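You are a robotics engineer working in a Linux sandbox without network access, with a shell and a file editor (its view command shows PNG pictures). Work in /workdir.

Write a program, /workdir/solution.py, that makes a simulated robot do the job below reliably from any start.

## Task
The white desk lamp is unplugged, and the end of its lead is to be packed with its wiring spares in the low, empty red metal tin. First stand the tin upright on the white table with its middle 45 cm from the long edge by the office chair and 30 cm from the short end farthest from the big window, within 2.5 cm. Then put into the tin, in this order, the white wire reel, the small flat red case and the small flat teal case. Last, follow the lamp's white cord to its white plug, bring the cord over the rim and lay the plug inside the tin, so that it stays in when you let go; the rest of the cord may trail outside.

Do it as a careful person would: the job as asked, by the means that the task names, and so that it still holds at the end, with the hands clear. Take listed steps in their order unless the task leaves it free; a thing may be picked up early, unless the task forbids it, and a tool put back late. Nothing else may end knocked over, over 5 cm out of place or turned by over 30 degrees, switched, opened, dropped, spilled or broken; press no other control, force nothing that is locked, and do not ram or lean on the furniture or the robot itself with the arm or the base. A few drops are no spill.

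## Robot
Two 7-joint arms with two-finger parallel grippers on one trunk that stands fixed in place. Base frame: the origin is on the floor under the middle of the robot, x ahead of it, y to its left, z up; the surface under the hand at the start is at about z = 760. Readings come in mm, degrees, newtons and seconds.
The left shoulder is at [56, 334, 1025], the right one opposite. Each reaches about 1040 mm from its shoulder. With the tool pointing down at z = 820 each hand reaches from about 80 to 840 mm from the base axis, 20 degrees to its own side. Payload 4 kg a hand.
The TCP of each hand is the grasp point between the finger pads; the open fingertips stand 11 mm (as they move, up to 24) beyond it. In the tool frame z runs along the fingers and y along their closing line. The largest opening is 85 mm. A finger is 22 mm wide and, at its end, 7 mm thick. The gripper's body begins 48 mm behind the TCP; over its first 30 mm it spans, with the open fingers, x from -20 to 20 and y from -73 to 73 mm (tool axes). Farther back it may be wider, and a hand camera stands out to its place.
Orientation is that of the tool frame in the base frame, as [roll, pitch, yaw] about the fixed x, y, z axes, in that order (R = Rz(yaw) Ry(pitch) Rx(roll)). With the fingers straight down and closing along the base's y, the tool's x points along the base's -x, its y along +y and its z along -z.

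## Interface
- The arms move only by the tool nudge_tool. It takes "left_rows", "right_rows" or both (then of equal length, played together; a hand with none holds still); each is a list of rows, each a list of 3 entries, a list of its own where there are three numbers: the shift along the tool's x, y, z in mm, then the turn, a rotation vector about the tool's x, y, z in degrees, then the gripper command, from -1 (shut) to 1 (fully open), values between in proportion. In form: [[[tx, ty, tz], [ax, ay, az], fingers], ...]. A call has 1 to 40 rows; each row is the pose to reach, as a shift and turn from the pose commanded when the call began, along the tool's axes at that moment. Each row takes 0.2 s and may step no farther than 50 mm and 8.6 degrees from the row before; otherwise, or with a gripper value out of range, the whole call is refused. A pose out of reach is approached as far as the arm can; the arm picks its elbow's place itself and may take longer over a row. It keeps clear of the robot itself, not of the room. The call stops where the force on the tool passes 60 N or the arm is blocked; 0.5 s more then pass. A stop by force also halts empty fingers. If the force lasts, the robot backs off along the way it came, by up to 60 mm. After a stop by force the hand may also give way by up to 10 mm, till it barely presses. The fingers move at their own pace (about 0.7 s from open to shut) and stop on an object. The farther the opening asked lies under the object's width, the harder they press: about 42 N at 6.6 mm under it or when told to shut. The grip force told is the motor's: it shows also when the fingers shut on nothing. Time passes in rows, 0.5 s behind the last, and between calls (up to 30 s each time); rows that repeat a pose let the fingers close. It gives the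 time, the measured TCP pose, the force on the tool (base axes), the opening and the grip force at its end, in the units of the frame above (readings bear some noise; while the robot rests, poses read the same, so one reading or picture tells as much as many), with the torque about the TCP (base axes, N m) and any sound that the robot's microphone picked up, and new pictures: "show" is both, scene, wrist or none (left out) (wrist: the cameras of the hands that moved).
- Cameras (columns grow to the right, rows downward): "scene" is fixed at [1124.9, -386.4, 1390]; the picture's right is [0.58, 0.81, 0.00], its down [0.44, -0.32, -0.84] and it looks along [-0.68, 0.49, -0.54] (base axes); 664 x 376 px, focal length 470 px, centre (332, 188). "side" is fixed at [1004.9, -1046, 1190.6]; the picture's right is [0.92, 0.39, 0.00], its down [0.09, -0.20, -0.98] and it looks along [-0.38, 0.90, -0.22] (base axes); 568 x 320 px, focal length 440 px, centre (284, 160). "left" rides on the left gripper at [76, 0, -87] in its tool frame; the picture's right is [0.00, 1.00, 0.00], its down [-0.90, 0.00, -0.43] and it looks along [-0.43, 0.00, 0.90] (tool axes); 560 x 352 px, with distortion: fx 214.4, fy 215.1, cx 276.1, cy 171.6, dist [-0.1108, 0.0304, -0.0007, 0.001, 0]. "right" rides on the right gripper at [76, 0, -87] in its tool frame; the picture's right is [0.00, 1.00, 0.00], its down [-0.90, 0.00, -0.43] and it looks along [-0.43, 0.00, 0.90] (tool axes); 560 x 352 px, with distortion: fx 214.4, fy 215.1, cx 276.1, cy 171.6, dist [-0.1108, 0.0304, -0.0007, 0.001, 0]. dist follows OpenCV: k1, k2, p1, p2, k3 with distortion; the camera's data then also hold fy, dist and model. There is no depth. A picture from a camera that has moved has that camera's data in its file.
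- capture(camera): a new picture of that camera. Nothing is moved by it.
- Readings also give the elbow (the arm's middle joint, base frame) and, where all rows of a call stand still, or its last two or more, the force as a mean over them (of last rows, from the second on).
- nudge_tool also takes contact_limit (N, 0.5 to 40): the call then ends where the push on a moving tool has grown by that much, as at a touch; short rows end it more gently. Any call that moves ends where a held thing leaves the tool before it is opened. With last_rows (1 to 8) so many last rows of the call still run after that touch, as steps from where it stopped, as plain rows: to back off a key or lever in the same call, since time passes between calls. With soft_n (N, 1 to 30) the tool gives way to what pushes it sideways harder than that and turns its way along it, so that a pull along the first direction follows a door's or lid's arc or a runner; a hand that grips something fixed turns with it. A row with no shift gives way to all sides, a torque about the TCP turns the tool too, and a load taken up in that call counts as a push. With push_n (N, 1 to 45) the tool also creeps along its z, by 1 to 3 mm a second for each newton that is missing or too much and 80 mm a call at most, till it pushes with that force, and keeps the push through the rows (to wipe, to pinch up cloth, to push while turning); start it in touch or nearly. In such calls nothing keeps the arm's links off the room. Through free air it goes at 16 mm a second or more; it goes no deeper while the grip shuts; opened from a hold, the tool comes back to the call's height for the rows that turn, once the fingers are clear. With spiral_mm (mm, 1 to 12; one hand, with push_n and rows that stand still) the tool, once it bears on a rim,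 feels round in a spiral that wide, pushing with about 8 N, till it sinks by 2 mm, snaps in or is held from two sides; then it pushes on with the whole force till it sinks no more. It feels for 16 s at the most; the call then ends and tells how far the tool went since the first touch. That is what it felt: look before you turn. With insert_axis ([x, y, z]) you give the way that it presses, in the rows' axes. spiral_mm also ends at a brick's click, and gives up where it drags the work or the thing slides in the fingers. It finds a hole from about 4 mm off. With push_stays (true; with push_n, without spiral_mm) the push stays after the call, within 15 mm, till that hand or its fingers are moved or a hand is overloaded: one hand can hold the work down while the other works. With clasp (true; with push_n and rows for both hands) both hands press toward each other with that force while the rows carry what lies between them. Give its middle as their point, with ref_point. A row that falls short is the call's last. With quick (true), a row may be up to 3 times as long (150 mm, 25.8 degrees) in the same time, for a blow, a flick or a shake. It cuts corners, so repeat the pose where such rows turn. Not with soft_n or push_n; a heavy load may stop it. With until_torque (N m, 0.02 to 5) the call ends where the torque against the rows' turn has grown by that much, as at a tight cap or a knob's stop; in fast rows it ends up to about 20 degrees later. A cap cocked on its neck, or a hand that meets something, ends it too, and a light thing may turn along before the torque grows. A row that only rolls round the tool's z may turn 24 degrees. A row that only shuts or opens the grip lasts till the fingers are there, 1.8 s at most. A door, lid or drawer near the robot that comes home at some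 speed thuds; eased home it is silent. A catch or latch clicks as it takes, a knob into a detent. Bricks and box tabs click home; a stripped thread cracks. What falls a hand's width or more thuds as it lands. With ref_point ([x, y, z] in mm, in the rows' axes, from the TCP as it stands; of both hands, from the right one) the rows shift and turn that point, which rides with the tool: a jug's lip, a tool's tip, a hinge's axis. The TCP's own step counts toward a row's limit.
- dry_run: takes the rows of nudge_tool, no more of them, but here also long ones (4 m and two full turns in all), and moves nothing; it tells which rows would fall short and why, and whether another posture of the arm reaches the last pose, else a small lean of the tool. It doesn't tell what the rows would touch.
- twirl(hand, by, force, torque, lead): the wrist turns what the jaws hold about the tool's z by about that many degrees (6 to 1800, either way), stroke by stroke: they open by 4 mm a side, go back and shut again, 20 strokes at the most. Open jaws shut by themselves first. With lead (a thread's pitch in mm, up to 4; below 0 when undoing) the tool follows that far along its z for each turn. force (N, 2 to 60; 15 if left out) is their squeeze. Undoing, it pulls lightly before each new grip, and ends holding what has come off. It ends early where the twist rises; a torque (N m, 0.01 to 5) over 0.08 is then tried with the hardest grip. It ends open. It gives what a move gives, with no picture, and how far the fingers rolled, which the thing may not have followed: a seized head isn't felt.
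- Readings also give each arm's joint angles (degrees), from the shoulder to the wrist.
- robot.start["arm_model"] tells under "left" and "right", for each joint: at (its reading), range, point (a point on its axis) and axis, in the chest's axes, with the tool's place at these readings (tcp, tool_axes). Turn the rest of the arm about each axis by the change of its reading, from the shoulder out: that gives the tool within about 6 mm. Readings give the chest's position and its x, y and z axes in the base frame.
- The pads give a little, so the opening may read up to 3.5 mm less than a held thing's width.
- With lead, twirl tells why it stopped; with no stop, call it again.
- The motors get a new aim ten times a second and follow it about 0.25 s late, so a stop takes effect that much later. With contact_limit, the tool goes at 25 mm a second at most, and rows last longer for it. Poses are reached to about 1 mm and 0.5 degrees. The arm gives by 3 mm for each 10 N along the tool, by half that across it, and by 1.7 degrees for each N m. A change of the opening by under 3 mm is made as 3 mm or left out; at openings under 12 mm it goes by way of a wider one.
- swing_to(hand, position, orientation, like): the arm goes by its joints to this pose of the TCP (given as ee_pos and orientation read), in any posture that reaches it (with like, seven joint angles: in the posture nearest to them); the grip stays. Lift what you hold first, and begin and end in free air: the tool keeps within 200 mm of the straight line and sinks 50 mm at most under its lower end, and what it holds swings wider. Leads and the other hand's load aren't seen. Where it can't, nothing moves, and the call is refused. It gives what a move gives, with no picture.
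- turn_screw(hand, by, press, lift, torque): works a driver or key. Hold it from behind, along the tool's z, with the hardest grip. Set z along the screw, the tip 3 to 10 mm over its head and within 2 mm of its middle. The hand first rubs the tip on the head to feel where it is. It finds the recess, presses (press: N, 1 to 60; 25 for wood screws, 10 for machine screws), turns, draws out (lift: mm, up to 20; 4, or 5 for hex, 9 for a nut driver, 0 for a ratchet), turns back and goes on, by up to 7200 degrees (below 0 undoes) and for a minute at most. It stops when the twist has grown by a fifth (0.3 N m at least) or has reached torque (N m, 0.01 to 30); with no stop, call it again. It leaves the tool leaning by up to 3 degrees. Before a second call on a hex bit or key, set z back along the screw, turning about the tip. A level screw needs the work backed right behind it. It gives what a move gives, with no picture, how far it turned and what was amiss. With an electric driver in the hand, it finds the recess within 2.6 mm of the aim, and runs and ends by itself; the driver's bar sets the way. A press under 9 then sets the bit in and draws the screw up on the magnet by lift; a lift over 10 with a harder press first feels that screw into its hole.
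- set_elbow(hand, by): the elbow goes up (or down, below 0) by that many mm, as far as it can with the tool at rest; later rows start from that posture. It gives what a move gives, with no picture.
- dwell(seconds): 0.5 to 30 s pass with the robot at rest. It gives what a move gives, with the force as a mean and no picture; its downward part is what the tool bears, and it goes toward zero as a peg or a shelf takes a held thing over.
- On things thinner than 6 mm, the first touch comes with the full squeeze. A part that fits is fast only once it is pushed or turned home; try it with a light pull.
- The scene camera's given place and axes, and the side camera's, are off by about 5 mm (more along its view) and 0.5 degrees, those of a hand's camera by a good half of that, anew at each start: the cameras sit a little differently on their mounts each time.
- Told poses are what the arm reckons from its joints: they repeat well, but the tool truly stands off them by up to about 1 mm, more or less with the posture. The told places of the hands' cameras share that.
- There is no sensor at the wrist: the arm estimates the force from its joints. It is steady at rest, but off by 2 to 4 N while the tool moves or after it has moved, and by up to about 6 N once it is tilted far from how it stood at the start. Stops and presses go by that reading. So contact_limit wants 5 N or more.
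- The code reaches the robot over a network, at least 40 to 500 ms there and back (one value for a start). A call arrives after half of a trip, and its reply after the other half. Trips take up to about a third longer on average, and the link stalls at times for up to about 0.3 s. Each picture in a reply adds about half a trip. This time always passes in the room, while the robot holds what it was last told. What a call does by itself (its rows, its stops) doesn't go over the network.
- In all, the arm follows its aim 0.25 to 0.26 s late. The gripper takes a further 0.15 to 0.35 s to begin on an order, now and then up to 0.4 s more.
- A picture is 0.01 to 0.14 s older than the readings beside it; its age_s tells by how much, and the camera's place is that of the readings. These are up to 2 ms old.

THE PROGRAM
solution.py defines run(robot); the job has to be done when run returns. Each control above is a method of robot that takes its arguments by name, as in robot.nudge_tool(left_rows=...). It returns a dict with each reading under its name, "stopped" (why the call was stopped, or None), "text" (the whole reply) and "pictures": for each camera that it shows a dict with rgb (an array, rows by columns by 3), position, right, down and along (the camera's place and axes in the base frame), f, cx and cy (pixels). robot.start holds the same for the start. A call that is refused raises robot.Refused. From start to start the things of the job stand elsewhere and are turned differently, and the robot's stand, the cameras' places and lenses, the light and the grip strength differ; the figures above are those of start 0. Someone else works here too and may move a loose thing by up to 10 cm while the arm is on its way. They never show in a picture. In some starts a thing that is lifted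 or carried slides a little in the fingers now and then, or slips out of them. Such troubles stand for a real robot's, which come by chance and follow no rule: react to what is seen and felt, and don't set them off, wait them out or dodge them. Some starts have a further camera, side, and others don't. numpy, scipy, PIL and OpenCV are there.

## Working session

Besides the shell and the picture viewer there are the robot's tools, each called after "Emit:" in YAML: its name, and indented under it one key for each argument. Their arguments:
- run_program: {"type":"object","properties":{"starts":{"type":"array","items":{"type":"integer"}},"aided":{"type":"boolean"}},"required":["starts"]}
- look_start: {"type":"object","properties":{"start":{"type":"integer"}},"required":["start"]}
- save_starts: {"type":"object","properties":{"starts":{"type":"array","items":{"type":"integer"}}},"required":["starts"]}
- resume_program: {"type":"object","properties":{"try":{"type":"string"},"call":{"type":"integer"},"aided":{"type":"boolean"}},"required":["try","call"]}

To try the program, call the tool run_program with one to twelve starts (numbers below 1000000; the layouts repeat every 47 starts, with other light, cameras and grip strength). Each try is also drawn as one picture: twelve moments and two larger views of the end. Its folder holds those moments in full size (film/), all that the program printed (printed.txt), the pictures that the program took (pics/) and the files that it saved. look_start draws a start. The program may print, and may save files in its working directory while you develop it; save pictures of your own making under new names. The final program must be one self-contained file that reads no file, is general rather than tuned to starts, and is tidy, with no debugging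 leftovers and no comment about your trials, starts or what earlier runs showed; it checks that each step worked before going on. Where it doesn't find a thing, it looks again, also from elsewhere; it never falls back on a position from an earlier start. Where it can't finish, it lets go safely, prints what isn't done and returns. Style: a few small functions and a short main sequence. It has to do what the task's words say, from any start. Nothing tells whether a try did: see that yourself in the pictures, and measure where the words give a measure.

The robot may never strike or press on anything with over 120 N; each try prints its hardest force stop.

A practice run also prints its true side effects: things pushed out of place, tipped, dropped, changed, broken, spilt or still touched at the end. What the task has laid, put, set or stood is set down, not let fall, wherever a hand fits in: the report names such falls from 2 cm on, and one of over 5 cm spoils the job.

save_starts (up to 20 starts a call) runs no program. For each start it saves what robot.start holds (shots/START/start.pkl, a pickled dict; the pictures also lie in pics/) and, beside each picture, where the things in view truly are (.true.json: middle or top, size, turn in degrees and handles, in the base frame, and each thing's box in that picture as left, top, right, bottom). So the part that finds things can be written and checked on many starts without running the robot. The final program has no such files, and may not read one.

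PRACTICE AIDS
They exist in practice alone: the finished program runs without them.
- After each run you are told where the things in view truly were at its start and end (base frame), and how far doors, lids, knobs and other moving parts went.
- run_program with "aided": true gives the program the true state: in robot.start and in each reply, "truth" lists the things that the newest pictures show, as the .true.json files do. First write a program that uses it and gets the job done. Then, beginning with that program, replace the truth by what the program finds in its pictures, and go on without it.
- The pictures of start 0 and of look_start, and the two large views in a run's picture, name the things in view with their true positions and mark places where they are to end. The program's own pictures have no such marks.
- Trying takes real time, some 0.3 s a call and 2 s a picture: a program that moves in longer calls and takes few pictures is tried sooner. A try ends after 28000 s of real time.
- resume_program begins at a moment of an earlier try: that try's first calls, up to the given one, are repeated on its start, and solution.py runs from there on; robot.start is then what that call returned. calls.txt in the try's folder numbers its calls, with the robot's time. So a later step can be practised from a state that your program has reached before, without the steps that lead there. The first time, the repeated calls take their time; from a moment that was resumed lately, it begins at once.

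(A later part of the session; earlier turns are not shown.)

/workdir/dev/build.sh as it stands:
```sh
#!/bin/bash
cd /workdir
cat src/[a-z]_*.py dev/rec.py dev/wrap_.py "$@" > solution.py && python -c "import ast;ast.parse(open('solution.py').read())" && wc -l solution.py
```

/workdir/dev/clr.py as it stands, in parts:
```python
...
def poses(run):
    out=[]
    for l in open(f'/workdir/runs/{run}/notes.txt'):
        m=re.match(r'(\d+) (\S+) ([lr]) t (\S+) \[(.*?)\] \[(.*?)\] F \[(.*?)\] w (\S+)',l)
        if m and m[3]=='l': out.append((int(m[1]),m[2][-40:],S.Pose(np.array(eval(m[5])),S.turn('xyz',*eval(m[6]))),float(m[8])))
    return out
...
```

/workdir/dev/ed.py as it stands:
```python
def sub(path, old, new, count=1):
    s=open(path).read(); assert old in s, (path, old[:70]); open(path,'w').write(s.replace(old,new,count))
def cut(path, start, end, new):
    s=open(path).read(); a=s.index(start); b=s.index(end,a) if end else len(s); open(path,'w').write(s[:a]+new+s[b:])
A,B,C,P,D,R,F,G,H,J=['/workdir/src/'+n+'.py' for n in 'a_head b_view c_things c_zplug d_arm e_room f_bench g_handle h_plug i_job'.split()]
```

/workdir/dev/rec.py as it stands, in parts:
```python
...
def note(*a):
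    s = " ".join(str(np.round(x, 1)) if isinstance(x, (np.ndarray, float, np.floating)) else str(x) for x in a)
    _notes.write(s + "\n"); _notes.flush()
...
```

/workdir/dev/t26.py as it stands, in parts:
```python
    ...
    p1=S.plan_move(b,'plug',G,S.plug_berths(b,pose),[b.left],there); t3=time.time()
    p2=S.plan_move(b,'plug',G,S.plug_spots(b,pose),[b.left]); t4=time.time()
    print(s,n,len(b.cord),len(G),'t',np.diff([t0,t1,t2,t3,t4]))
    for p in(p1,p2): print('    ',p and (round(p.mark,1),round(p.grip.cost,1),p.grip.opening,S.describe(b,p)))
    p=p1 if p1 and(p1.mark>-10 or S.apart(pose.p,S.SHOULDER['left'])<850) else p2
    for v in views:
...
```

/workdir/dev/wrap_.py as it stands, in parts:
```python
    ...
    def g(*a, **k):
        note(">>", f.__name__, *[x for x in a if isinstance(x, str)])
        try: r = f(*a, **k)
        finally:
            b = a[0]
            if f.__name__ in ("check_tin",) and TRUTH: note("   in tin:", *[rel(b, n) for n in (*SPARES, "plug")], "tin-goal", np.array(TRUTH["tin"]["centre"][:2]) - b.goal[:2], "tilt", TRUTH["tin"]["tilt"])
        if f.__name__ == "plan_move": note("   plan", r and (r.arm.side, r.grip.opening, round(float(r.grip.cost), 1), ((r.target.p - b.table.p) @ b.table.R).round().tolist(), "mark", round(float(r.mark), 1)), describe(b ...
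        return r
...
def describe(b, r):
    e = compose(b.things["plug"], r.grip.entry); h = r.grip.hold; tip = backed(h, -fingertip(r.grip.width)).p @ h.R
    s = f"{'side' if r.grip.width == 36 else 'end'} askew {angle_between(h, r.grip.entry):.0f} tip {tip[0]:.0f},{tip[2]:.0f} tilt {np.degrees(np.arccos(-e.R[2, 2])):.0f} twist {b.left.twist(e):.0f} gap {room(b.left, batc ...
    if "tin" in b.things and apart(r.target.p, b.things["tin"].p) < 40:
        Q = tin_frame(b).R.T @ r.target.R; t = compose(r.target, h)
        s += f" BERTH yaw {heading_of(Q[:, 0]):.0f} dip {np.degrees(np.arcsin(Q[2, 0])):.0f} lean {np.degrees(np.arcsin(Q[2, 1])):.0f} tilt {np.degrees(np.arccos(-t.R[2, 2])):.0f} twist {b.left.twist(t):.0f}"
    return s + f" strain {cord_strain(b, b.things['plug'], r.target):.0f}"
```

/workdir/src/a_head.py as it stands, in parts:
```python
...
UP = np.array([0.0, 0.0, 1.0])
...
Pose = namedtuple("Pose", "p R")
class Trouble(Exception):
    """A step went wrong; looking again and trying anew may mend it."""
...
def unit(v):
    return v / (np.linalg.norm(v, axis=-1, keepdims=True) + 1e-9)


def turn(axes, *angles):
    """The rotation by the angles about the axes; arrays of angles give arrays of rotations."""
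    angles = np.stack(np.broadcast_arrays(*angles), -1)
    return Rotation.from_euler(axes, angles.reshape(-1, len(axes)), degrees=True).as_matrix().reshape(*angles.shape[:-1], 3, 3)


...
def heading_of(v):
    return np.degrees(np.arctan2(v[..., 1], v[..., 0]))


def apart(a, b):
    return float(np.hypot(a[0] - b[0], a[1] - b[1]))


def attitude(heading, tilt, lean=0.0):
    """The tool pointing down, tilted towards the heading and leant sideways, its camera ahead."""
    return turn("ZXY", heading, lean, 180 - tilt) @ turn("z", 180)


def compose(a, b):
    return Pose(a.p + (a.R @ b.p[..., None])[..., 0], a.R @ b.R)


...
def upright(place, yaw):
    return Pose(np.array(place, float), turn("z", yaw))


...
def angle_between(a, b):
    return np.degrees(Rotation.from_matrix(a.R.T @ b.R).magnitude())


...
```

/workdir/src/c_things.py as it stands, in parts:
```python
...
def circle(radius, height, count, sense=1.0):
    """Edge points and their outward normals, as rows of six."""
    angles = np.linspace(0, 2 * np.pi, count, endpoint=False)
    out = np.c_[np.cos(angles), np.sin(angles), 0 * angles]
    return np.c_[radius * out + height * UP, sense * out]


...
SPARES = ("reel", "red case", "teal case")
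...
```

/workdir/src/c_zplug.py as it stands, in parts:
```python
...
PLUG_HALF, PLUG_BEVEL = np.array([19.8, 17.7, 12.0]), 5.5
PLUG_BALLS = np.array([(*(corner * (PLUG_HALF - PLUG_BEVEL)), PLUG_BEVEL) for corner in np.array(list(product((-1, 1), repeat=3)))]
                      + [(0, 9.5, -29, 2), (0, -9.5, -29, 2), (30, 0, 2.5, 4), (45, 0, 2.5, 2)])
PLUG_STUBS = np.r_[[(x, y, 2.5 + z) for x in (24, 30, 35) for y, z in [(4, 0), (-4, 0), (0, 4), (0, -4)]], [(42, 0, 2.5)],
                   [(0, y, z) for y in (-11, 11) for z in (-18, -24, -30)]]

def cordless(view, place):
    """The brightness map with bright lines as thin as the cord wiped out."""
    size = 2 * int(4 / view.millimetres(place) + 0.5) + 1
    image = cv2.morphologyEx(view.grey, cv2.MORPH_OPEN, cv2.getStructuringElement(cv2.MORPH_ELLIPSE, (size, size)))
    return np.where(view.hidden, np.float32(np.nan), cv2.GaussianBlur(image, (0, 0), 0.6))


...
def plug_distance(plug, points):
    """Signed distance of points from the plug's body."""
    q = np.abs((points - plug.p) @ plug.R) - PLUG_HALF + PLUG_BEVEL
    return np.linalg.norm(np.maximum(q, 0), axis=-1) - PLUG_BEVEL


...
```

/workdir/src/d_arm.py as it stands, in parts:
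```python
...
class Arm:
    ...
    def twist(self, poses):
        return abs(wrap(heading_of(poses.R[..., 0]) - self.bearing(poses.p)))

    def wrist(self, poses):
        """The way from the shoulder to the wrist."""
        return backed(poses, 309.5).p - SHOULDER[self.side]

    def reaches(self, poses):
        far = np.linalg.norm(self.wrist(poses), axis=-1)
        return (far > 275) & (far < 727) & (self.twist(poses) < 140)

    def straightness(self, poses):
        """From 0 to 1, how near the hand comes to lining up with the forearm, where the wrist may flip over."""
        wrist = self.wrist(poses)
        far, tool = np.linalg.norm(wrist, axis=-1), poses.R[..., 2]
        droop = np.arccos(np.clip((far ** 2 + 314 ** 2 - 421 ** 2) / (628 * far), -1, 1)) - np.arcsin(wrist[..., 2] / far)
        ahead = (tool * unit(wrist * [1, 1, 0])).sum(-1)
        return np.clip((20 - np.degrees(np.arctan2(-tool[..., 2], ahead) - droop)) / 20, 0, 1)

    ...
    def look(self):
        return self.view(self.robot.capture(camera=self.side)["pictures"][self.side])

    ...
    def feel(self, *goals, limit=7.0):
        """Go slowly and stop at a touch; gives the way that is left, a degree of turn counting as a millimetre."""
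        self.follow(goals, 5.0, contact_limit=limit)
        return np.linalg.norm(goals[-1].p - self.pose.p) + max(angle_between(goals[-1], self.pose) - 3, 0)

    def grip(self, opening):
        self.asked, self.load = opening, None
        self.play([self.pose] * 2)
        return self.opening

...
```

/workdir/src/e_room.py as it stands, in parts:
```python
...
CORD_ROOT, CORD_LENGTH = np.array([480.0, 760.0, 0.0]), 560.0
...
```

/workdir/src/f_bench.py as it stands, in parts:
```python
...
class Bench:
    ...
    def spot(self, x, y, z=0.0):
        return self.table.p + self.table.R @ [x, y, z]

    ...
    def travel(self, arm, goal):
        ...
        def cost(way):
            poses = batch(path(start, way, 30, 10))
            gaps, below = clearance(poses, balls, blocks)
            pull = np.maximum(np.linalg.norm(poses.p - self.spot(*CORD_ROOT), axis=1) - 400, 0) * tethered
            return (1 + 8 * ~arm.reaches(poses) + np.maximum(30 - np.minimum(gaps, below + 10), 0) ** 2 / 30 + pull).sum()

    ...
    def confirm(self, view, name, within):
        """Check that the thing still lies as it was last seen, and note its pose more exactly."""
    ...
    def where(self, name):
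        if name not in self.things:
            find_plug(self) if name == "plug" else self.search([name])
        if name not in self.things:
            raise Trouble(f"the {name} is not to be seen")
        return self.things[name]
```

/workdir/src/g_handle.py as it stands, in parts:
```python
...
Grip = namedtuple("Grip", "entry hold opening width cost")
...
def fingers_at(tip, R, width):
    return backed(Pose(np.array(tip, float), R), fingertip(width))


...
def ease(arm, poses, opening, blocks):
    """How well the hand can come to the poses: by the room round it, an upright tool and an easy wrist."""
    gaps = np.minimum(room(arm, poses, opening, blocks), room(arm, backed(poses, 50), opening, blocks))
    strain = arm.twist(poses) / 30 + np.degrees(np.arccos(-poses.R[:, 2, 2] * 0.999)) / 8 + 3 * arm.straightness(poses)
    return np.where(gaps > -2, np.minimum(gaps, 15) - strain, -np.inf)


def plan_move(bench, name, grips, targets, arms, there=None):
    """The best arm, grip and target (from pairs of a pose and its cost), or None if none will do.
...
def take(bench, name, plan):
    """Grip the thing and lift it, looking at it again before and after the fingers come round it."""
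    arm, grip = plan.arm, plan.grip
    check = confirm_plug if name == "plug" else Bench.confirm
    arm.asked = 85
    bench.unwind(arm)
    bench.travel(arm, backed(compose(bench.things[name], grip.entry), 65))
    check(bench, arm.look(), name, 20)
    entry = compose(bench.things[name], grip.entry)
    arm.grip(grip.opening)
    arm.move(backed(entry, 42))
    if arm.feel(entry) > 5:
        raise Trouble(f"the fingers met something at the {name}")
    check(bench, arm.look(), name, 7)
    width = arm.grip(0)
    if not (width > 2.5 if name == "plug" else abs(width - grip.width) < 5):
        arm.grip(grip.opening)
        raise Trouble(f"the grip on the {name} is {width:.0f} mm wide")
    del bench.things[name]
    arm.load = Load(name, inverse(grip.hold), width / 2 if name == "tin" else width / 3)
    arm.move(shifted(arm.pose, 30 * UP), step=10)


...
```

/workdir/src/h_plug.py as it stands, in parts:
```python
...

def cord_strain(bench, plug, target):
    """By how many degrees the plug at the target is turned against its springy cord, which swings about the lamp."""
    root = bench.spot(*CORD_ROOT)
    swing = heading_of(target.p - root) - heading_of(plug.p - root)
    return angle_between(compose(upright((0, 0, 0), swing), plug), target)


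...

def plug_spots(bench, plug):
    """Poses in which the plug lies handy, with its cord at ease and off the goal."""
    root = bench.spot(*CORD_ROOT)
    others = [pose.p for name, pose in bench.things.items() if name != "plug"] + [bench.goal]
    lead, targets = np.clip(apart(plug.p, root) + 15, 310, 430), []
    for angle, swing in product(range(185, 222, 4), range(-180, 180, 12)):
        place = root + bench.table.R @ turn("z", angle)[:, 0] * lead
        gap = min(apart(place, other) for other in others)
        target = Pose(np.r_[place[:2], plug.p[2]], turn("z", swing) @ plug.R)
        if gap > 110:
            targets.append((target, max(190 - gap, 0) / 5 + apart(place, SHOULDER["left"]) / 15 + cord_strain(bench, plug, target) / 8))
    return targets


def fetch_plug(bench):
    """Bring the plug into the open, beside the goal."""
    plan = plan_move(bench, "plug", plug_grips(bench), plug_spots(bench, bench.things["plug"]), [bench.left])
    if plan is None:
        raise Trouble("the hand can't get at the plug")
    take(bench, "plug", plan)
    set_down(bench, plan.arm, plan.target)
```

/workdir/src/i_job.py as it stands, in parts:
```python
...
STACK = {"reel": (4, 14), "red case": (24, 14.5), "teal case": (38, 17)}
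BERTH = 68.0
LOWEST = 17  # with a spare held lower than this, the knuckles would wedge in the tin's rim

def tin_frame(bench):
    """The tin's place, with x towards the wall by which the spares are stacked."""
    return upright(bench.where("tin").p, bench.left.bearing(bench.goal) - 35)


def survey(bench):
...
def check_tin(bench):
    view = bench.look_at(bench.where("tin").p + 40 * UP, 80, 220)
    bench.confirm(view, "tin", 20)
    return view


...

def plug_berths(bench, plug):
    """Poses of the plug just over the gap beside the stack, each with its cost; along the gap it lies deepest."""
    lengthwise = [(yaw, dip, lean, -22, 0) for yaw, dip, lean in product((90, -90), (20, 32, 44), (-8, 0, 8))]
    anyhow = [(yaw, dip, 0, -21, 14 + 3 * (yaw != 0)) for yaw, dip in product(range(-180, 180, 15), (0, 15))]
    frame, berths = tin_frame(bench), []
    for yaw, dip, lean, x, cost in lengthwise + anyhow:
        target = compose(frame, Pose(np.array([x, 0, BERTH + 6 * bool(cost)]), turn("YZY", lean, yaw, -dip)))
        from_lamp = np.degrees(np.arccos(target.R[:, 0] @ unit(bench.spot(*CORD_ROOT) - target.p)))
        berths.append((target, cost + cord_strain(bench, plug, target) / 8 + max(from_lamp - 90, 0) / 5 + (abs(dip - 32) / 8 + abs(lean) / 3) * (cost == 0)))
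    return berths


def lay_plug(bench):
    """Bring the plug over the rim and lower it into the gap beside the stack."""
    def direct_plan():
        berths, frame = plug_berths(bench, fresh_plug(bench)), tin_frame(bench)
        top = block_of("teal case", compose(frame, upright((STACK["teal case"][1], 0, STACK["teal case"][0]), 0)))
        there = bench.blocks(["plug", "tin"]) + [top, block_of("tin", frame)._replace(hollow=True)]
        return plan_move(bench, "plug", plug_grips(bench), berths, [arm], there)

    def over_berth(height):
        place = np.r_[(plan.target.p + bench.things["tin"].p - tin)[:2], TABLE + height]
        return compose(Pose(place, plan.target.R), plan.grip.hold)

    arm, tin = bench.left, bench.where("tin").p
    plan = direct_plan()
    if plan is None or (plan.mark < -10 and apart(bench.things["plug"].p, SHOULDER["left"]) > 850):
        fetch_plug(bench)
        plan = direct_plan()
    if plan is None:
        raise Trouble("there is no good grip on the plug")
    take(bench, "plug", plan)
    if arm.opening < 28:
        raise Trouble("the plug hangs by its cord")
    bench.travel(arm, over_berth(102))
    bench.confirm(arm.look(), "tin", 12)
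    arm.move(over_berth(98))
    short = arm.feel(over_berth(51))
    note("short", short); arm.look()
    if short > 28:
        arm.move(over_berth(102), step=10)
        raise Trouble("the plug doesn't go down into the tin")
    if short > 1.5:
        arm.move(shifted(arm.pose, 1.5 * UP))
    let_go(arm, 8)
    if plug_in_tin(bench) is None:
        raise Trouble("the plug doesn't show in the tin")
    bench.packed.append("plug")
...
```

```bash
cd /workdir/dev; python - <<'E'
from ed import *
sub(A,'''    return np.degrees(Rotation.from_matrix(a.R.T @ b.R).magnitude())''','''    return np.degrees(np.arccos(np.clip(((a.R * b.R).sum((-1, -2)) - 1) / 2, -1, 1)))''')
cut(P,"PLUG_STUBS =","\n\n\ndef cordless","")
sub(P,"(30, 0, 2.5, 4), (45, 0, 2.5, 2)])\n","(30, 0, 2.5, 4), (45, 0, 2.5, 2)])")
cut(G,"    strain = arm.twist(poses) / 30","    return np.where(gaps > -2",'''    rise, lean, pitch = np.degrees(np.arcsin(0.999 * poses.R[:, 2].T))
    strain = arm.twist(poses) / 30 + 3 * arm.straightness(poses) + (90 + pitch) / 8 + np.maximum(pitch + 40, 0) / 2
    strain += np.abs(lean) / 5 + np.maximum(-10 - rise, 0) / 2
''')
sub(G,'''    """How well the hand can come to the poses: by the room round it, an upright tool and an easy wrist."""''','''    """How well the hand can come to the poses: by the room round it, an easy wrist and a steep tool, camera on top."""''')
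sub(G,'''    check(bench, arm.look(), name, 7)
    width = arm.grip(0)''','''    if name != "plug":
        bench.confirm(arm.look(), name, 7)
    else: arm.look()
    width = arm.grip(0)''')
cut(H,"def cord_strain","def plug_spots",'''def cord_strain(bench, plug, targets):
    """By how many degrees the plug at the targets is turned against its springy cord, which swings about the lamp."""
    root = bench.spot(*CORD_ROOT)
    swing = heading_of(targets.p - root) - heading_of(plug.p - root)
    return angle_between(Pose(None, turn("z", swing) @ plug.R), targets)


def plug_skin():
    """Points spread evenly over the plug's body, its sleeve and its pins."""
    around = np.random.default_rng(0).uniform(-1, 1, (6000, 3)) * (PLUG_HALF + 1)
    core = np.clip(around, PLUG_BEVEL - PLUG_HALF, PLUG_HALF - PLUG_BEVEL)
    body = (core + PLUG_BEVEL * unit(around - core))[np.abs(plug_distance(upright((0, 0, 0), 0), around)) < 1]
    sleeve = [circle(4.4 if x < 35 else 2.3, x, 16)[:, [2, 0, 1]] + 2.5 * UP for x in range(21, 44, 2)]
    pins = [circle(2, z, 4)[:, :3] + [0, y, 0] for y in (-9.5, 9.5) for z in range(-31, -12, 3)]
    return np.concatenate([body, *sleeve, *pins])


Pinch = namedtuple("Pinch", "middle lines width askews cost")
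PINCHES = [Pinch((0, 0, 0), turn("z", [0, 180]), 35.4, range(-36, 37, 12), 0),  # by its sides
           Pinch((0, 0, 0), turn("z", [90, 270]), 39.6, range(-36, 37, 12), 6),  # by its ends
           Pinch((0, 0, 0), turn("x", [90, 270]), 24, range(-24, 25, 12), 4),  # by its faces
           Pinch((35, 0, 2.5), turn("x", range(0, 360, 20)), 8.8, [0], 0)]  # by its sleeve
TIPS = np.array(list(product((-15, -10, -5, 0, 5, 10, 15), [0], (-8, -4, 0, 4, 9))), float)


def under_pads(points, margin):
    """For each place of the fingertips, which of the points (tool axes) the pads sweep over as they shut."""
    return (np.abs(points[:, 0] - TIPS[:, :1]) < 11 + margin) & (points[:, 2] < TIPS[:, 2:] + margin)


def plug_grips(bench):
    """Grips on the plug, costed by how much of it the pads get and by the cord in their way.

    The jaws may come askew, as they square the plug when they shut."""
    plug, skin = bench.things["plug"], plug_skin()
    for pinch in PINCHES:
        half, askews = pinch.width / 2, np.array(list(product(pinch.askews, repeat=2)))
        body, cord = skin - pinch.middle, (bench.cord - plug.p) @ plug.R - pinch.middle
        for line, rise in product(pinch.lines, range(0, 360, 12)):
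            square = line @ turn("y", rise) @ attitude(0, 0)
            across = body @ square[:, 1]
            cover = np.minimum(*(under_pads(body @ square, -2) @ (side * across > half - 1.2).astype(float) for side in (-1, 1)))
            cover *= (under_pads(body @ square, 1) * np.abs(across)).max(1) < half + 1
            holds = [fingers_at(pinch.middle + square @ tip, square, pinch.width) for tip in TIPS]
            entries = square @ turn("XZ", *askews.T)
            usable = ((plug.R @ entries)[:, 2, 2] < -0.2) & bench.left.reaches(
                fingers_at(plug.p + plug.R @ pinch.middle, plug.R @ entries, pinch.width))
            for R, askew in zip(entries[usable], np.hypot(*askews[usable].T)):
                spans, aside = (under_pads(body @ R, 1) * np.abs(body @ R[:, 1])).max(1), np.abs(cord @ R[:, 1])
                tangle = under_pads(cord @ R, 4) @ ((aside > max(half - 4, 7)) & (aside < half + 50)).astype(float)
                costs = pinch.cost + askew / 4 + 240 / (cover + 2) + 2 * np.maximum(spans - half - 8, 0) + np.minimum(tangle / 2, 30)
                for index, play in product(np.nonzero(costs < 60)[0], (10, 22)):
                    entry = fingers_at(pinch.middle + R @ TIPS[index], R, pinch.width)
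                    opening = min(6 * round((2 * spans[index] + play) / 6), 84)
                    yield Grip(entry, holds[index], opening, pinch.width, costs[index] + (22 - play) / 2)


''')
sub(H,'''    plan = plan_move(bench, "plug", plug_grips(bench), plug_spots(bench, bench.things["plug"]), [bench.left])''','''    grips = [grip._replace(hold=grip.entry) for grip in plug_grips(bench)]
    plan = plan_move(bench, "plug", grips, plug_spots(bench, bench.things["plug"]), [bench.left])''')
sub(J,"BERTH = 68.0\n","")
cut(J,"def plug_berths","def lay_plug",'''def plug_berths(bench, plug):
    """Poses of the plug over the gap beside the stack, costed by how high it would lie and by its cord's strain."""
    R = turn("ZYX", *np.array(list(product(range(0, 360, 15), range(15, -76, -15), range(0, 360, 15)))).T)
    x, y, z = np.moveaxis(plug_skin()[::4] @ R.transpose(0, 2, 1) + [GAP, 0, 0], -1, 0)
    wall, stack = np.clip((np.hypot(x, y) - 38) / 0.115, 20, 60), np.clip(52 + 8 * (x + 3), 20, 52)
    heights = (np.maximum(wall, stack) - z).max(1)
    berths = compose(tin_frame(bench), Pose(np.maximum(heights, 68)[:, None] * UP + [GAP, 0, 0], R))
    costs = 0.8 * np.maximum(heights - 52, 0) + cord_strain(bench, plug, berths) / 6
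    return [(Pose(p, R), cost) for p, R, cost in zip(*berths, costs) if cost < 35]


''')
sub(J,"LOWEST = 17","GAP = -22.0  # the middle of the gap that the stack leaves for the plug\nLOWEST = 17")
sub(J,"plan.mark < -10 and","plan.mark < -25 and")
sub(J,'''    if arm.opening < 28:
        raise Trouble("the plug hangs by its cord")''','''    if abs(arm.opening - plan.grip.width) > 6:
        raise Trouble("the plug lies askew in the fingers")''')
sub(J,'''    short = arm.feel(over_berth(51))
    note("short", short); arm.look()
    if short > 28:''','''    short = arm.feel(over_berth(48))
    note("short", short); arm.look()
    if short > 32:''')
sub(F,'''            return (1 + 8 * ~arm.reaches(poses) + np.maximum(30 - np.minimum(gaps, below + 10), 0) ** 2 / 30 + pull).sum()''','''            squeeze = np.maximum(30 - np.minimum(gaps, below + 10), 0) ** 2 / 30
            return (1 + 8 * ~arm.reaches(poses) + 3 * arm.straightness(poses) + squeeze + pull).sum()''')
sub('/workdir/dev/wrap_.py',"""{'side' if r.grip.width == 36 else 'end'}""","""{ {35:'side',39:'end',24:'face',8:'sleeve'}[int(r.grip.width)] }""")
sub('/workdir/dev/wrap_.py',"""tilt {np.degrees(np.arccos(-e.R[2, 2])):.0f} twist""","""tilt {np.degrees(np.arccos(-e.R[2, 2])):.0f} lean {np.degrees(np.arcsin(e.R[2, 1])):.0f} twist""")
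sub('/workdir/dev/wrap_.py',"""lean {np.degrees(np.arcsin(Q[2, 1])):.0f} tilt {np.degrees(np.arccos(-t.R[2, 2])):.0f}""","""roll {np.degrees(np.arctan2(Q[2, 1], Q[2, 2])):.0f} tilt {np.degrees(np.arccos(-t.R[2, 2])):.0f} lean {np.degrees(np.arcsin(t.R[2, 1])):.0f}""")
sub('t26.py',"p2=S.plan_move(b,'plug',G,","p2=S.plan_move(b,'plug',[g._replace(hold=g.entry) for g in G],")
sub('t26.py',"p1.mark>-10","p1.mark>-25")
E
sed -n 1,12p ../src/c_zplug.py; python t26.py '[0,27,28,31,16,7,8,9,10,11,37,38,40,41,42,32]' 2>&1 | sed 's/np.float64//g' | cut -c1-200
```

```text
# ---------------------------------------------------------------- finding the plug

PLUG_HALF, PLUG_BEVEL = np.array([19.8, 17.7, 12.0]), 5.5
PLUG_BALLS = np.array([(*(corner * (PLUG_HALF - PLUG_BEVEL)), PLUG_BEVEL) for corner in np.array(list(product((-1, 1), repeat=3)))]
                      + [(0, 9.5, -29, 2), (0, -9.5, -29, 2), (30, 0, 2.5, 4), (45, 0, 2.5, 2)])


def cordless(view, place):
    """The brightness map with bright lines as thin as the cord wiped out."""
    size = 2 * int(4 / view.millimetres(place) + 0.5) + 1
    image = cv2.morphologyEx(view.grey, cv2.MORPH_OPEN, cv2.getStructuringElement(cv2.MORPH_ELLIPSE, (size, size)))
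0 old 97 22454 t [0.1 0.8 2.  0.5]
     ((-15.6), (26.2), 66, 'end askew 17 tip -5,-8 tilt 24 lean 2 twist 7 gap 19 BERTH yaw 90 dip 0 roll 15 tilt 9 lean 0 twist 37 strain 42')
     ((-52.1), (14.8), 72, 'side askew 0 tip 15,9 tilt 25 lean -15 twist 42 gap 18 strain 1')
1 104 2295 2178 t [0.8 0.6 0.4 0.2]
     ((-28.0), (21.7), 66, 'end askew 17 tip -5,-8 tilt 50 lean 8 twist 25 gap 24 BERTH yaw 180 dip 0 roll 30 tilt 18 lean 0 twist 55 strain 82')
     ((-61.2), (21.7), 66, 'end askew 0 tip -5,-8 tilt 50 lean 8 twist 25 gap 24 strain 1')
1 121 1890 6266 t [0.8 0.6 0.5 0.2]
     ((-67.6), (57.8), 60, 'end askew 0 tip 5,-8 tilt 52 lean -4 twist 6 gap 9 BERTH yaw 180 dip 0 roll -45 tilt 21 lean -0 twist 54 strain 64')
     ((-103.6), (57.8), 60, 'end askew 0 tip 5,-8 tilt 52 lean -4 twist 6 gap 9 strain 4')
2 122 440 28700 t [0.4 0.9 2.  0.4]
     ((1.1), (11.3), 60, 'side askew 0 tip 5,0 tilt 18 lean 2 twist 19 gap 30 BERTH yaw 90 dip 15 roll 0 tilt 27 lean 0 twist 54 strain 10')
     ((-29.8), (4.8), 60, 'side askew 0 tip -10,9 tilt 18 lean 2 twist 19 gap 30 strain 4')
3 85 692 6030 t [0.4 0.6 0.2 0.2]
     ((-25.3), (24.6), 30, 'sleeve askew 0 tip 1,-26 tilt 47 lean -47 twist 90 gap 14 BERTH yaw -120 dip 75 roll 105 tilt 9 lean 1 twist 29 strain 51')
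     ((-80.6), (24.6), 30, 'sleeve askew 0 tip 1,-26 tilt 47 lean -47 twist 90 gap 14 strain 3')
9 old 479 10804 t [0.2 0.6 0.7 0.5]
     ((-41.0), (16.2), 48, 'side askew 12 tip -0,-4 tilt 53 lean -7 twist 1 gap 2 BERTH yaw 105 dip 0 roll 0 tilt 48 lean 0 twist 70 strain 37')
     ((-71.1), (14.0), 48, 'side askew 0 tip -5,-0 tilt 53 lean -7 twist 1 gap 1 strain 12')
10 old 482 16552 t [0.1 0.7 1.1 0.5]
     ((-27.1), (20.8), 72, 'side askew 34 tip 5,-8 tilt 45 lean -2 twist 12 gap 21 BERTH yaw -15 dip -15 roll -0 tilt 57 lean 0 twist 52 strain 18')
     ((-58.9), (20.8), 72, 'side askew 0 tip 5,-8 tilt 45 lean -2 twist 12 gap 21 strain 10')
12 old 464 11566 t [0.7 0.7 0.4 0.2]
     ((-31.0), (18.4), 48, 'side askew 12 tip -0,-4 tilt 48 lean -11 twist 10 gap -2 BERTH yaw -90 dip 30 roll 0 tilt 18 lean 0 twist 55 strain 50')
     ((-74.1), (18.6), 48, 'side askew 0 tip -5,-4 tilt 48 lean -11 twist 10 gap -0 strain 6')
13 old 481 8632 t [0.5 0.7 0.5 0.4]
     ((-55.4), (45.9), 66, 'side askew 43 tip 15,4 tilt 47 lean -40 twist 67 gap 7 BERTH yaw -90 dip 15 roll 0 tilt 21 lean 0 twist 54 strain 26')
     ((-104.0), (36.3), 66, 'side askew 0 tip 5,9 tilt 47 lean -40 twist 67 gap -2 strain 2')
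14 old 380 13930 t [0.2 0.7 0.5 0.9]
     ((-16.3), (16.1), 48, 'face askew 0 tip 5,-8 tilt 46 lean -46 twist 72 gap 29 BERTH yaw -105 dip 75 roll 90 tilt 9 lean -0 twist 39 strain 48')
     ((-65.4), (9.2), 60, 'side askew 0 tip -5,-4 tilt 53 lean -6 twist 15 gap 0 strain 7')
7 33 553 14384 t [0.2 0.8 1.3 0.3]
     ((-21.1), (33.4), 66, 'side askew 17 tip -5,-4 tilt 34 lean -5 twist 36 gap 30 BERTH yaw -90 dip 15 roll 0 tilt 9 lean 0 twist 55 strain 27')
     ((-56.2), (14.5), 66, 'end askew 0 tip -15,9 tilt 38 lean 15 twist 62 gap 30 strain 5')
7 57 303 28870 t [0.1 0.9 1.5 0.4]
     ((8.9), (6.6), 60, 'side askew 0 tip 0,-4 tilt 19 lean -0 twist 17 gap 30 BERTH yaw -90 dip 45 roll 0 tilt 15 lean 0 twist 54 strain 14')
     ((-29.6), (3.2), 60, 'side askew 0 tip -0,9 tilt 19 lean -0 twist 17 gap 30 strain 0')
8 120 434 1860 t [0.2 0.5 0.3 0.1]
     ((-56.3), (29.3), 30, 'sleeve askew 0 tip 35,8 tilt 62 lean -61 twist 78 gap 30 BERTH yaw 15 dip 30 roll -60 tilt 30 lean 0 twist 21 strain 88')
     ((-99.7), (22.6), 48, 'end askew 0 tip -15,-0 tilt 62 lean 7 twist 24 gap -1 strain 7')
8 165 542 17448 t [0.2 0.8 1.1 0.4]
     ((-11.8), (11.7), 60, 'side askew 0 tip -15,0 tilt 42 lean 0 twist 7 gap 30 BERTH yaw 75 dip 15 roll 0 tilt 15 lean 0 twist 40 strain 28')
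     ((-48.0), (8.0), 60, 'side askew 0 tip -15,9 tilt 42 lean 0 twist 7 gap 30 strain 3')
8 184 357 14890 t [0.1 0.7 0.8 0.5]
     ((-12.7), (13.4), 60, 'side askew 17 tip 15,0 tilt 44 lean 33 twist 27 gap 30 BERTH yaw 45 dip 75 roll 30 tilt 30 lean -7 twist 34 strain 44')
     ((-57.7), (14.1), 66, 'side askew 0 tip 0,0 tilt 44 lean 18 twist 3 gap 30 strain 2')
4 107 614 10560 t [0.4 0.7 1.3 0.4]
     ((-22.2), (19.3), 60, 'side askew 38 tip 10,0 tilt 42 lean -38 twist 63 gap 8 BERTH yaw 90 dip 15 roll 0 tilt 27 lean 0 twist 54 strain 5')
     ((-65.3), (17.5), 60, 'end askew 0 tip -15,-0 tilt 49 lean 10 twist 49 gap 8 strain 3')
```

```bash
cd /workdir/dev; python - <<'E'
from ed import *
sub(J,'''    bench.where("tin")
    for name in SPARES:
        if name in bench.things and apart''','''    if apart(bench.where("tin").p, bench.goal) < 12:
        return check_tin(bench)
    for name in SPARES:
        if name in bench.things and apart''')
E
./build.sh
```

```text
1343 solution.py
```

Emit:
run_program:
  starts: [7,8,13,3,14,9,10,18]
  aided: true

```text
start 7: the program ran to its end; ended at 255 s after 150 calls; force stops 0; side effects: none; picture: runs/010_start7/film.png
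truly, at the start (base frame, mm): scrap tin middle [350.0, -46.0, 790.0], turned 5.0 degrees; wire reel middle [721.0, -114.0, 770.0], turned 37.0 degrees; clip case middle [612.0, -141.0, 767.0], turned -63.0 degrees; washer case middle [600.0, -33.0, 767.0], turned 80.0 degrees; desk lamp plug middle [925.0, 390.0, 781.0], turned -135.0 degrees
truly, at the end (base frame, mm): scrap tin middle [749.0, 77.0, 790.0], turned 50.0 degrees; art table top top [1082.0, -473.0, 760.0], turned -45.0 degrees; wire reel middle [753.0, 69.0, 774.0], turned -64.0 degrees; clip case middle [756.0, 67.0, 791.0], turned -145.0 degrees; washer case middle [758.0, 64.0, 805.0], turned 34.0 degrees; desk lamp plug middle [736.0, 94.0, 805.0], turned -56.0 degrees
truly, parts that move: desk lamp head turns from 0 (shut) to 70 (open) degrees: -0 at the start, -0 to -0 on the way, -0 at the end; desk lamp switch slides from 0 (shut) to 16 (open) mm: 0 at the start, 0 to 0 on the way, 0 at the end
The tin stands at its place, packed.

start 8: the program ran to its end; ended at 325 s after 192 calls; force stops 0; side effects: none; picture: runs/010_start8/film.png
truly, at the start (base frame, mm): scrap tin middle [682.0, -24.0, 790.0], turned 41.0 degrees; art table top top [1153.0, -473.0, 760.0], turned -45.0 degrees; wire reel middle [813.0, -155.0, 770.0], turned 161.0 degrees; clip case middle [499.0, -45.0, 767.0], turned -122.0 degrees; washer case middle [815.0, -261.0, 767.0], turned -21.0 degrees; desk lamp plug middle [1040.0, 458.0, 781.0], turned 22.0 degrees
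truly, at the end (base frame, mm): scrap tin middle [810.0, 67.0, 790.0], turned 53.0 degrees; art table top top [1153.0, -473.0, 760.0], turned -45.0 degrees; wire reel middle [818.0, 55.0, 774.0], turned 63.0 degrees; clip case middle [817.0, 54.0, 791.0], turned -151.0 degrees; washer case middle [817.0, 52.0, 805.0], turned 25.0 degrees; desk lamp plug middle [811.0, 91.0, 808.0], turned 113.0 degrees
truly, parts that move: desk lamp head turns from 0 (shut) to 70 (open) degrees: -0 at the start, -0 to -0 on the way, -0 at the end; desk lamp switch slides from 0 (shut) to 16 (open) mm: 0 at the start, 0 to 0 on the way, 0 at the end
Trouble in standing the tin at its place: the tin isn't as it was last seen.
Trouble in standing the tin at its place: the tin isn't as it was last seen.
The tin stands at its place, packed.

start 13: the program ran to its end; ended at 365 s after 208 calls; force stops 0; side effects: none; picture: runs/010_start13/film.png
truly, at the start (base frame, mm): scrap tin middle [755.0, 47.0, 790.0], turned -89.0 degrees; art table top top [1117.0, -438.0, 760.0], turned -45.0 degrees; wire reel middle [534.0, -231.0, 770.0], turned -60.0 degrees; clip case middle [530.0, -2.0, 767.0], turned 169.0 degrees; washer case middle [805.0, -213.0, 767.0], turned 57.0 degrees; desk lamp plug middle [1004.0, 492.0, 781.0], turned -111.0 degrees
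truly, at the end (base frame, mm): scrap tin middle [783.0, 114.0, 790.0], turned -91.0 degrees; art table top top [1117.0, -438.0, 760.0], turned -45.0 degrees; wire reel middle [792.0, 104.0, 774.0], turned -72.0 degrees; clip case middle [792.0, 104.0, 791.0], turned -142.0 degrees; washer case middle [795.0, 102.0, 805.0], turned 40.0 degrees; desk lamp plug middle [769.0, 130.0, 804.0], turned -49.0 degrees
truly, parts that move: desk lamp head turns from 0 (shut) to 70 (open) degrees: -0 at the start, -0 to -0 on the way, -0 at the end; desk lamp switch slides from 0 (shut) to 16 (open) mm: 0 at the start, 0 to 0 on the way, -0 at the end
Trouble in laying the plug into the tin: the fingers met something at the plug.
Trouble in laying the plug into the tin: the grip on the plug is 0 mm wide.
The tin stands at its place, packed.

start 3: the program ran to its end; ended at 386 s after 199 calls; force stops 0; side effects: none; picture: runs/010_start3/film.png
truly, at the start (base frame, mm): scrap tin middle [440.0, 113.0, 790.0], turned -40.0 degrees; art table top top [1117.0, -438.0, 760.0], turned -45.0 degrees; wire reel middle [443.0, -111.0, 770.0], turned -12.0 degrees; clip case middle [375.0, -18.0, 767.0], turned 165.0 degrees; washer case middle [580.0, -28.0, 767.0], turned 122.0 degrees; desk lamp plug middle [1018.0, 499.0, 778.0], turned -80.0 degrees
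truly, at the end (base frame, mm): scrap tin middle [737.0, 159.0, 790.0], turned -14.0 degrees; wire reel middle [749.0, 151.0, 774.0], turned -11.0 degrees; clip case middle [746.0, 150.0, 791.0], turned -134.0 degrees; washer case middle [749.0, 149.0, 806.0], turned 50.0 degrees; desk lamp plug middle [715.0, 166.0, 812.0], turned -36.0 degrees
truly, parts that move: desk lamp head turns from 0 (shut) to 70 (open) degrees: -0 at the start, -0 to -0 on the way, -0 at the end; desk lamp switch slides from 0 (shut) to 16 (open) mm: 0 at the start, 0 to 0 on the way, 0 at the end
Trouble in putting the teal case into the tin: the teal case isn't as it was last seen.
Trouble in putting the teal case into the tin: the teal case isn't as it was last seen.
Trouble in laying the plug into the tin: the plug isn't as it was last seen.
Trouble in standing the tin at its place: the fingers met something at the tin.
Trouble in standing the tin at its place: the fingers met something at the tin.
Trouble in standing the tin at its place: the tin isn't as it was last seen.
Trouble in standing the tin at its place: the fingers met something at the tin.
Trouble in standing the tin at its place: the fingers met something at the tin.
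Not done: standing the tin at its place, and what follows it.

start 14: the program ran to its end; ended at 393 s after 255 calls; force stops 0; side effects: none; picture: runs/010_start14/film.png
truly, at the start (base frame, mm): scrap tin middle [767.0, -34.0, 790.0], turned -53.0 degrees; art table top top [1082.0, -473.0, 760.0], turned -45.0 degrees; wire reel middle [560.0, 31.0, 770.0], turned -105.0 degrees; clip case middle [619.0, -85.0, 767.0], turned 85.0 degrees; washer case middle [680.0, -285.0, 767.0], turned 31.0 degrees; desk lamp plug middle [982.0, 460.0, 776.0], turned -67.0 degrees
truly, at the end (base frame, mm): scrap tin middle [777.0, 80.0, 790.0], turned -39.0 degrees; wire reel middle [786.0, 71.0, 774.0], turned -113.0 degrees; clip case middle [787.0, 72.0, 791.0], turned 49.0 degrees; washer case middle [789.0, 70.0, 805.0], turned 48.0 degrees; desk lamp plug middle [754.0, 91.0, 815.0], turned -43.0 degrees
truly, parts that move: desk lamp head turns from 0 (shut) to 70 (open) degrees: -0 at the start, -0 to -0 on the way, -0 at the end; desk lamp switch slides from 0 (shut) to 16 (open) mm: 0 at the start, 0 to 0 on the way, 0 at the end; stapler arm turns from 0 (shut) to 9 (open) degrees: -0 at the start, -0 to -0 on the way, -0 at the end
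Trouble in standing the tin at its place: the tin isn't as it was last seen.
Trouble in standing the tin at its place: the tin isn't as it was last seen.
Trouble in putting the red case into the tin: the red case isn't as it was last seen.
Trouble in laying the plug into the tin: the tin isn't as it was last seen.
Trouble in standing the tin at its place: the fingers met something at the tin.
Trouble in standing the tin at its place: the fingers met something at the tin.
Trouble in standing the tin at its place: the fingers met something at the tin.
Not done: standing the tin at its place, and what follows it.

start 9: the program ran to its end; ended at 338 s after 196 calls; force stops 0; side effects: none; picture: runs/010_start9/film.png
truly, at the start (base frame, mm): scrap tin middle [535.0, -18.0, 790.0], turned 33.0 degrees; wire reel middle [608.0, -302.0, 770.0], turned -90.0 degrees; clip case middle [673.0, 30.0, 767.0], turned -86.0 degrees; washer case middle [709.0, -153.0, 767.0], turned 84.0 degrees; desk lamp plug middle [1009.0, 492.0, 781.0], turned 102.0 degrees
truly, at the end (base frame, mm): scrap tin middle [783.0, 108.0, 790.0], turned 47.0 degrees; art table top top [1117.0, -438.0, 760.0], turned -45.0 degrees; wire reel middle [792.0, 97.0, 774.0], turned 156.0 degrees; clip case middle [791.0, 97.0, 791.0], turned -146.0 degrees; washer case middle [792.0, 95.0, 805.0], turned 33.0 degrees; desk lamp plug middle [787.0, 127.0, 820.0], turned 142.0 degrees
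truly, parts that move: desk lamp head turns from 0 (shut) to 70 (open) degrees: -0 at the start, -0 to -0 on the way, -0 at the end; desk lamp switch slides from 0 (shut) to 16 (open) mm: 0 at the start, 0 to 0 on the way, 0 at the end
Trouble in putting the red case into the tin: the red case doesn't go down into the tin.
The tin stands at its place, packed.

start 10: the program ran to its end; ended at 243 s after 146 calls; force stops 0; side effects: none; picture: runs/010_start10/film.png
truly, at the start (base frame, mm): scrap tin middle [721.0, -74.0, 790.0], turned -10.0 degrees; art table top top [1117.0, -438.0, 760.0], turned -45.0 degrees; wire reel middle [586.0, -276.0, 770.0], turned -26.0 degrees; clip case middle [495.0, 197.0, 767.0], turned 62.0 degrees; washer case middle [598.0, -152.0, 767.0], turned -25.0 degrees; desk lamp plug middle [932.0, 107.0, 779.0], turned 32.0 degrees
truly, at the end (base frame, mm): scrap tin middle [785.0, 112.0, 790.0], turned 5.0 degrees; art table top top [1117.0, -438.0, 760.0], turned -45.0 degrees; wire reel middle [795.0, 102.0, 774.0], turned -111.0 degrees; clip case middle [794.0, 102.0, 791.0], turned 40.0 degrees; washer case middle [795.0, 100.0, 805.0], turned 38.0 degrees; desk lamp plug middle [799.0, 129.0, 823.0], turned 6.0 degrees
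truly, parts that move: desk lamp head turns from 0 (shut) to 70 (open) degrees: -0 at the start, -0 to -0 on the way, -0 at the end; desk lamp switch slides from 0 (shut) to 16 (open) mm: 0 at the start, 0 to 0 on the way, -0 at the end; stapler arm turns from 0 (shut) to 9 (open) degrees: -0 at the start, -0 to -0 on the way, -0 at the end
The tin stands at its place, packed.

start 18: the program ran to its end; ended at 296 s after 178 calls; force stops 0; side effects: none; picture: runs/010_start18/film.png
truly, at the start (base frame, mm): scrap tin middle [725.0, 11.0, 790.0], turned 130.0 degrees; art table top top [1117.0, -438.0, 760.0], turned -45.0 degrees; wire reel middle [610.0, -259.0, 770.0], turned 3.0 degrees; clip case middle [513.0, -80.0, 767.0], turned 56.0 degrees; washer case middle [701.0, -225.0, 767.0], turned 94.0 degrees; desk lamp plug middle [1006.0, 491.0, 781.0], turned 65.0 degrees
truly, at the end (base frame, mm): scrap tin middle [794.0, 116.0, 790.0], turned 137.0 degrees; art table top top [1117.0, -438.0, 760.0], turned -45.0 degrees; wire reel middle [800.0, 104.0, 774.0], turned -86.0 degrees; clip case middle [800.0, 105.0, 791.0], turned 28.0 degrees; washer case middle [800.0, 102.0, 805.0], turned 23.0 degrees; desk lamp plug middle [787.0, 136.0, 805.0], turned 113.0 degrees
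truly, parts that move: desk lamp head turns from 0 (shut) to 70 (open) degrees: -0 at the start, -0 to -0 on the way, -0 at the end; desk lamp switch slides from 0 (shut) to 16 (open) mm: 0 at the start, 0 to 0 on the way, 0 at the end
The tin stands at its place, packed.
```

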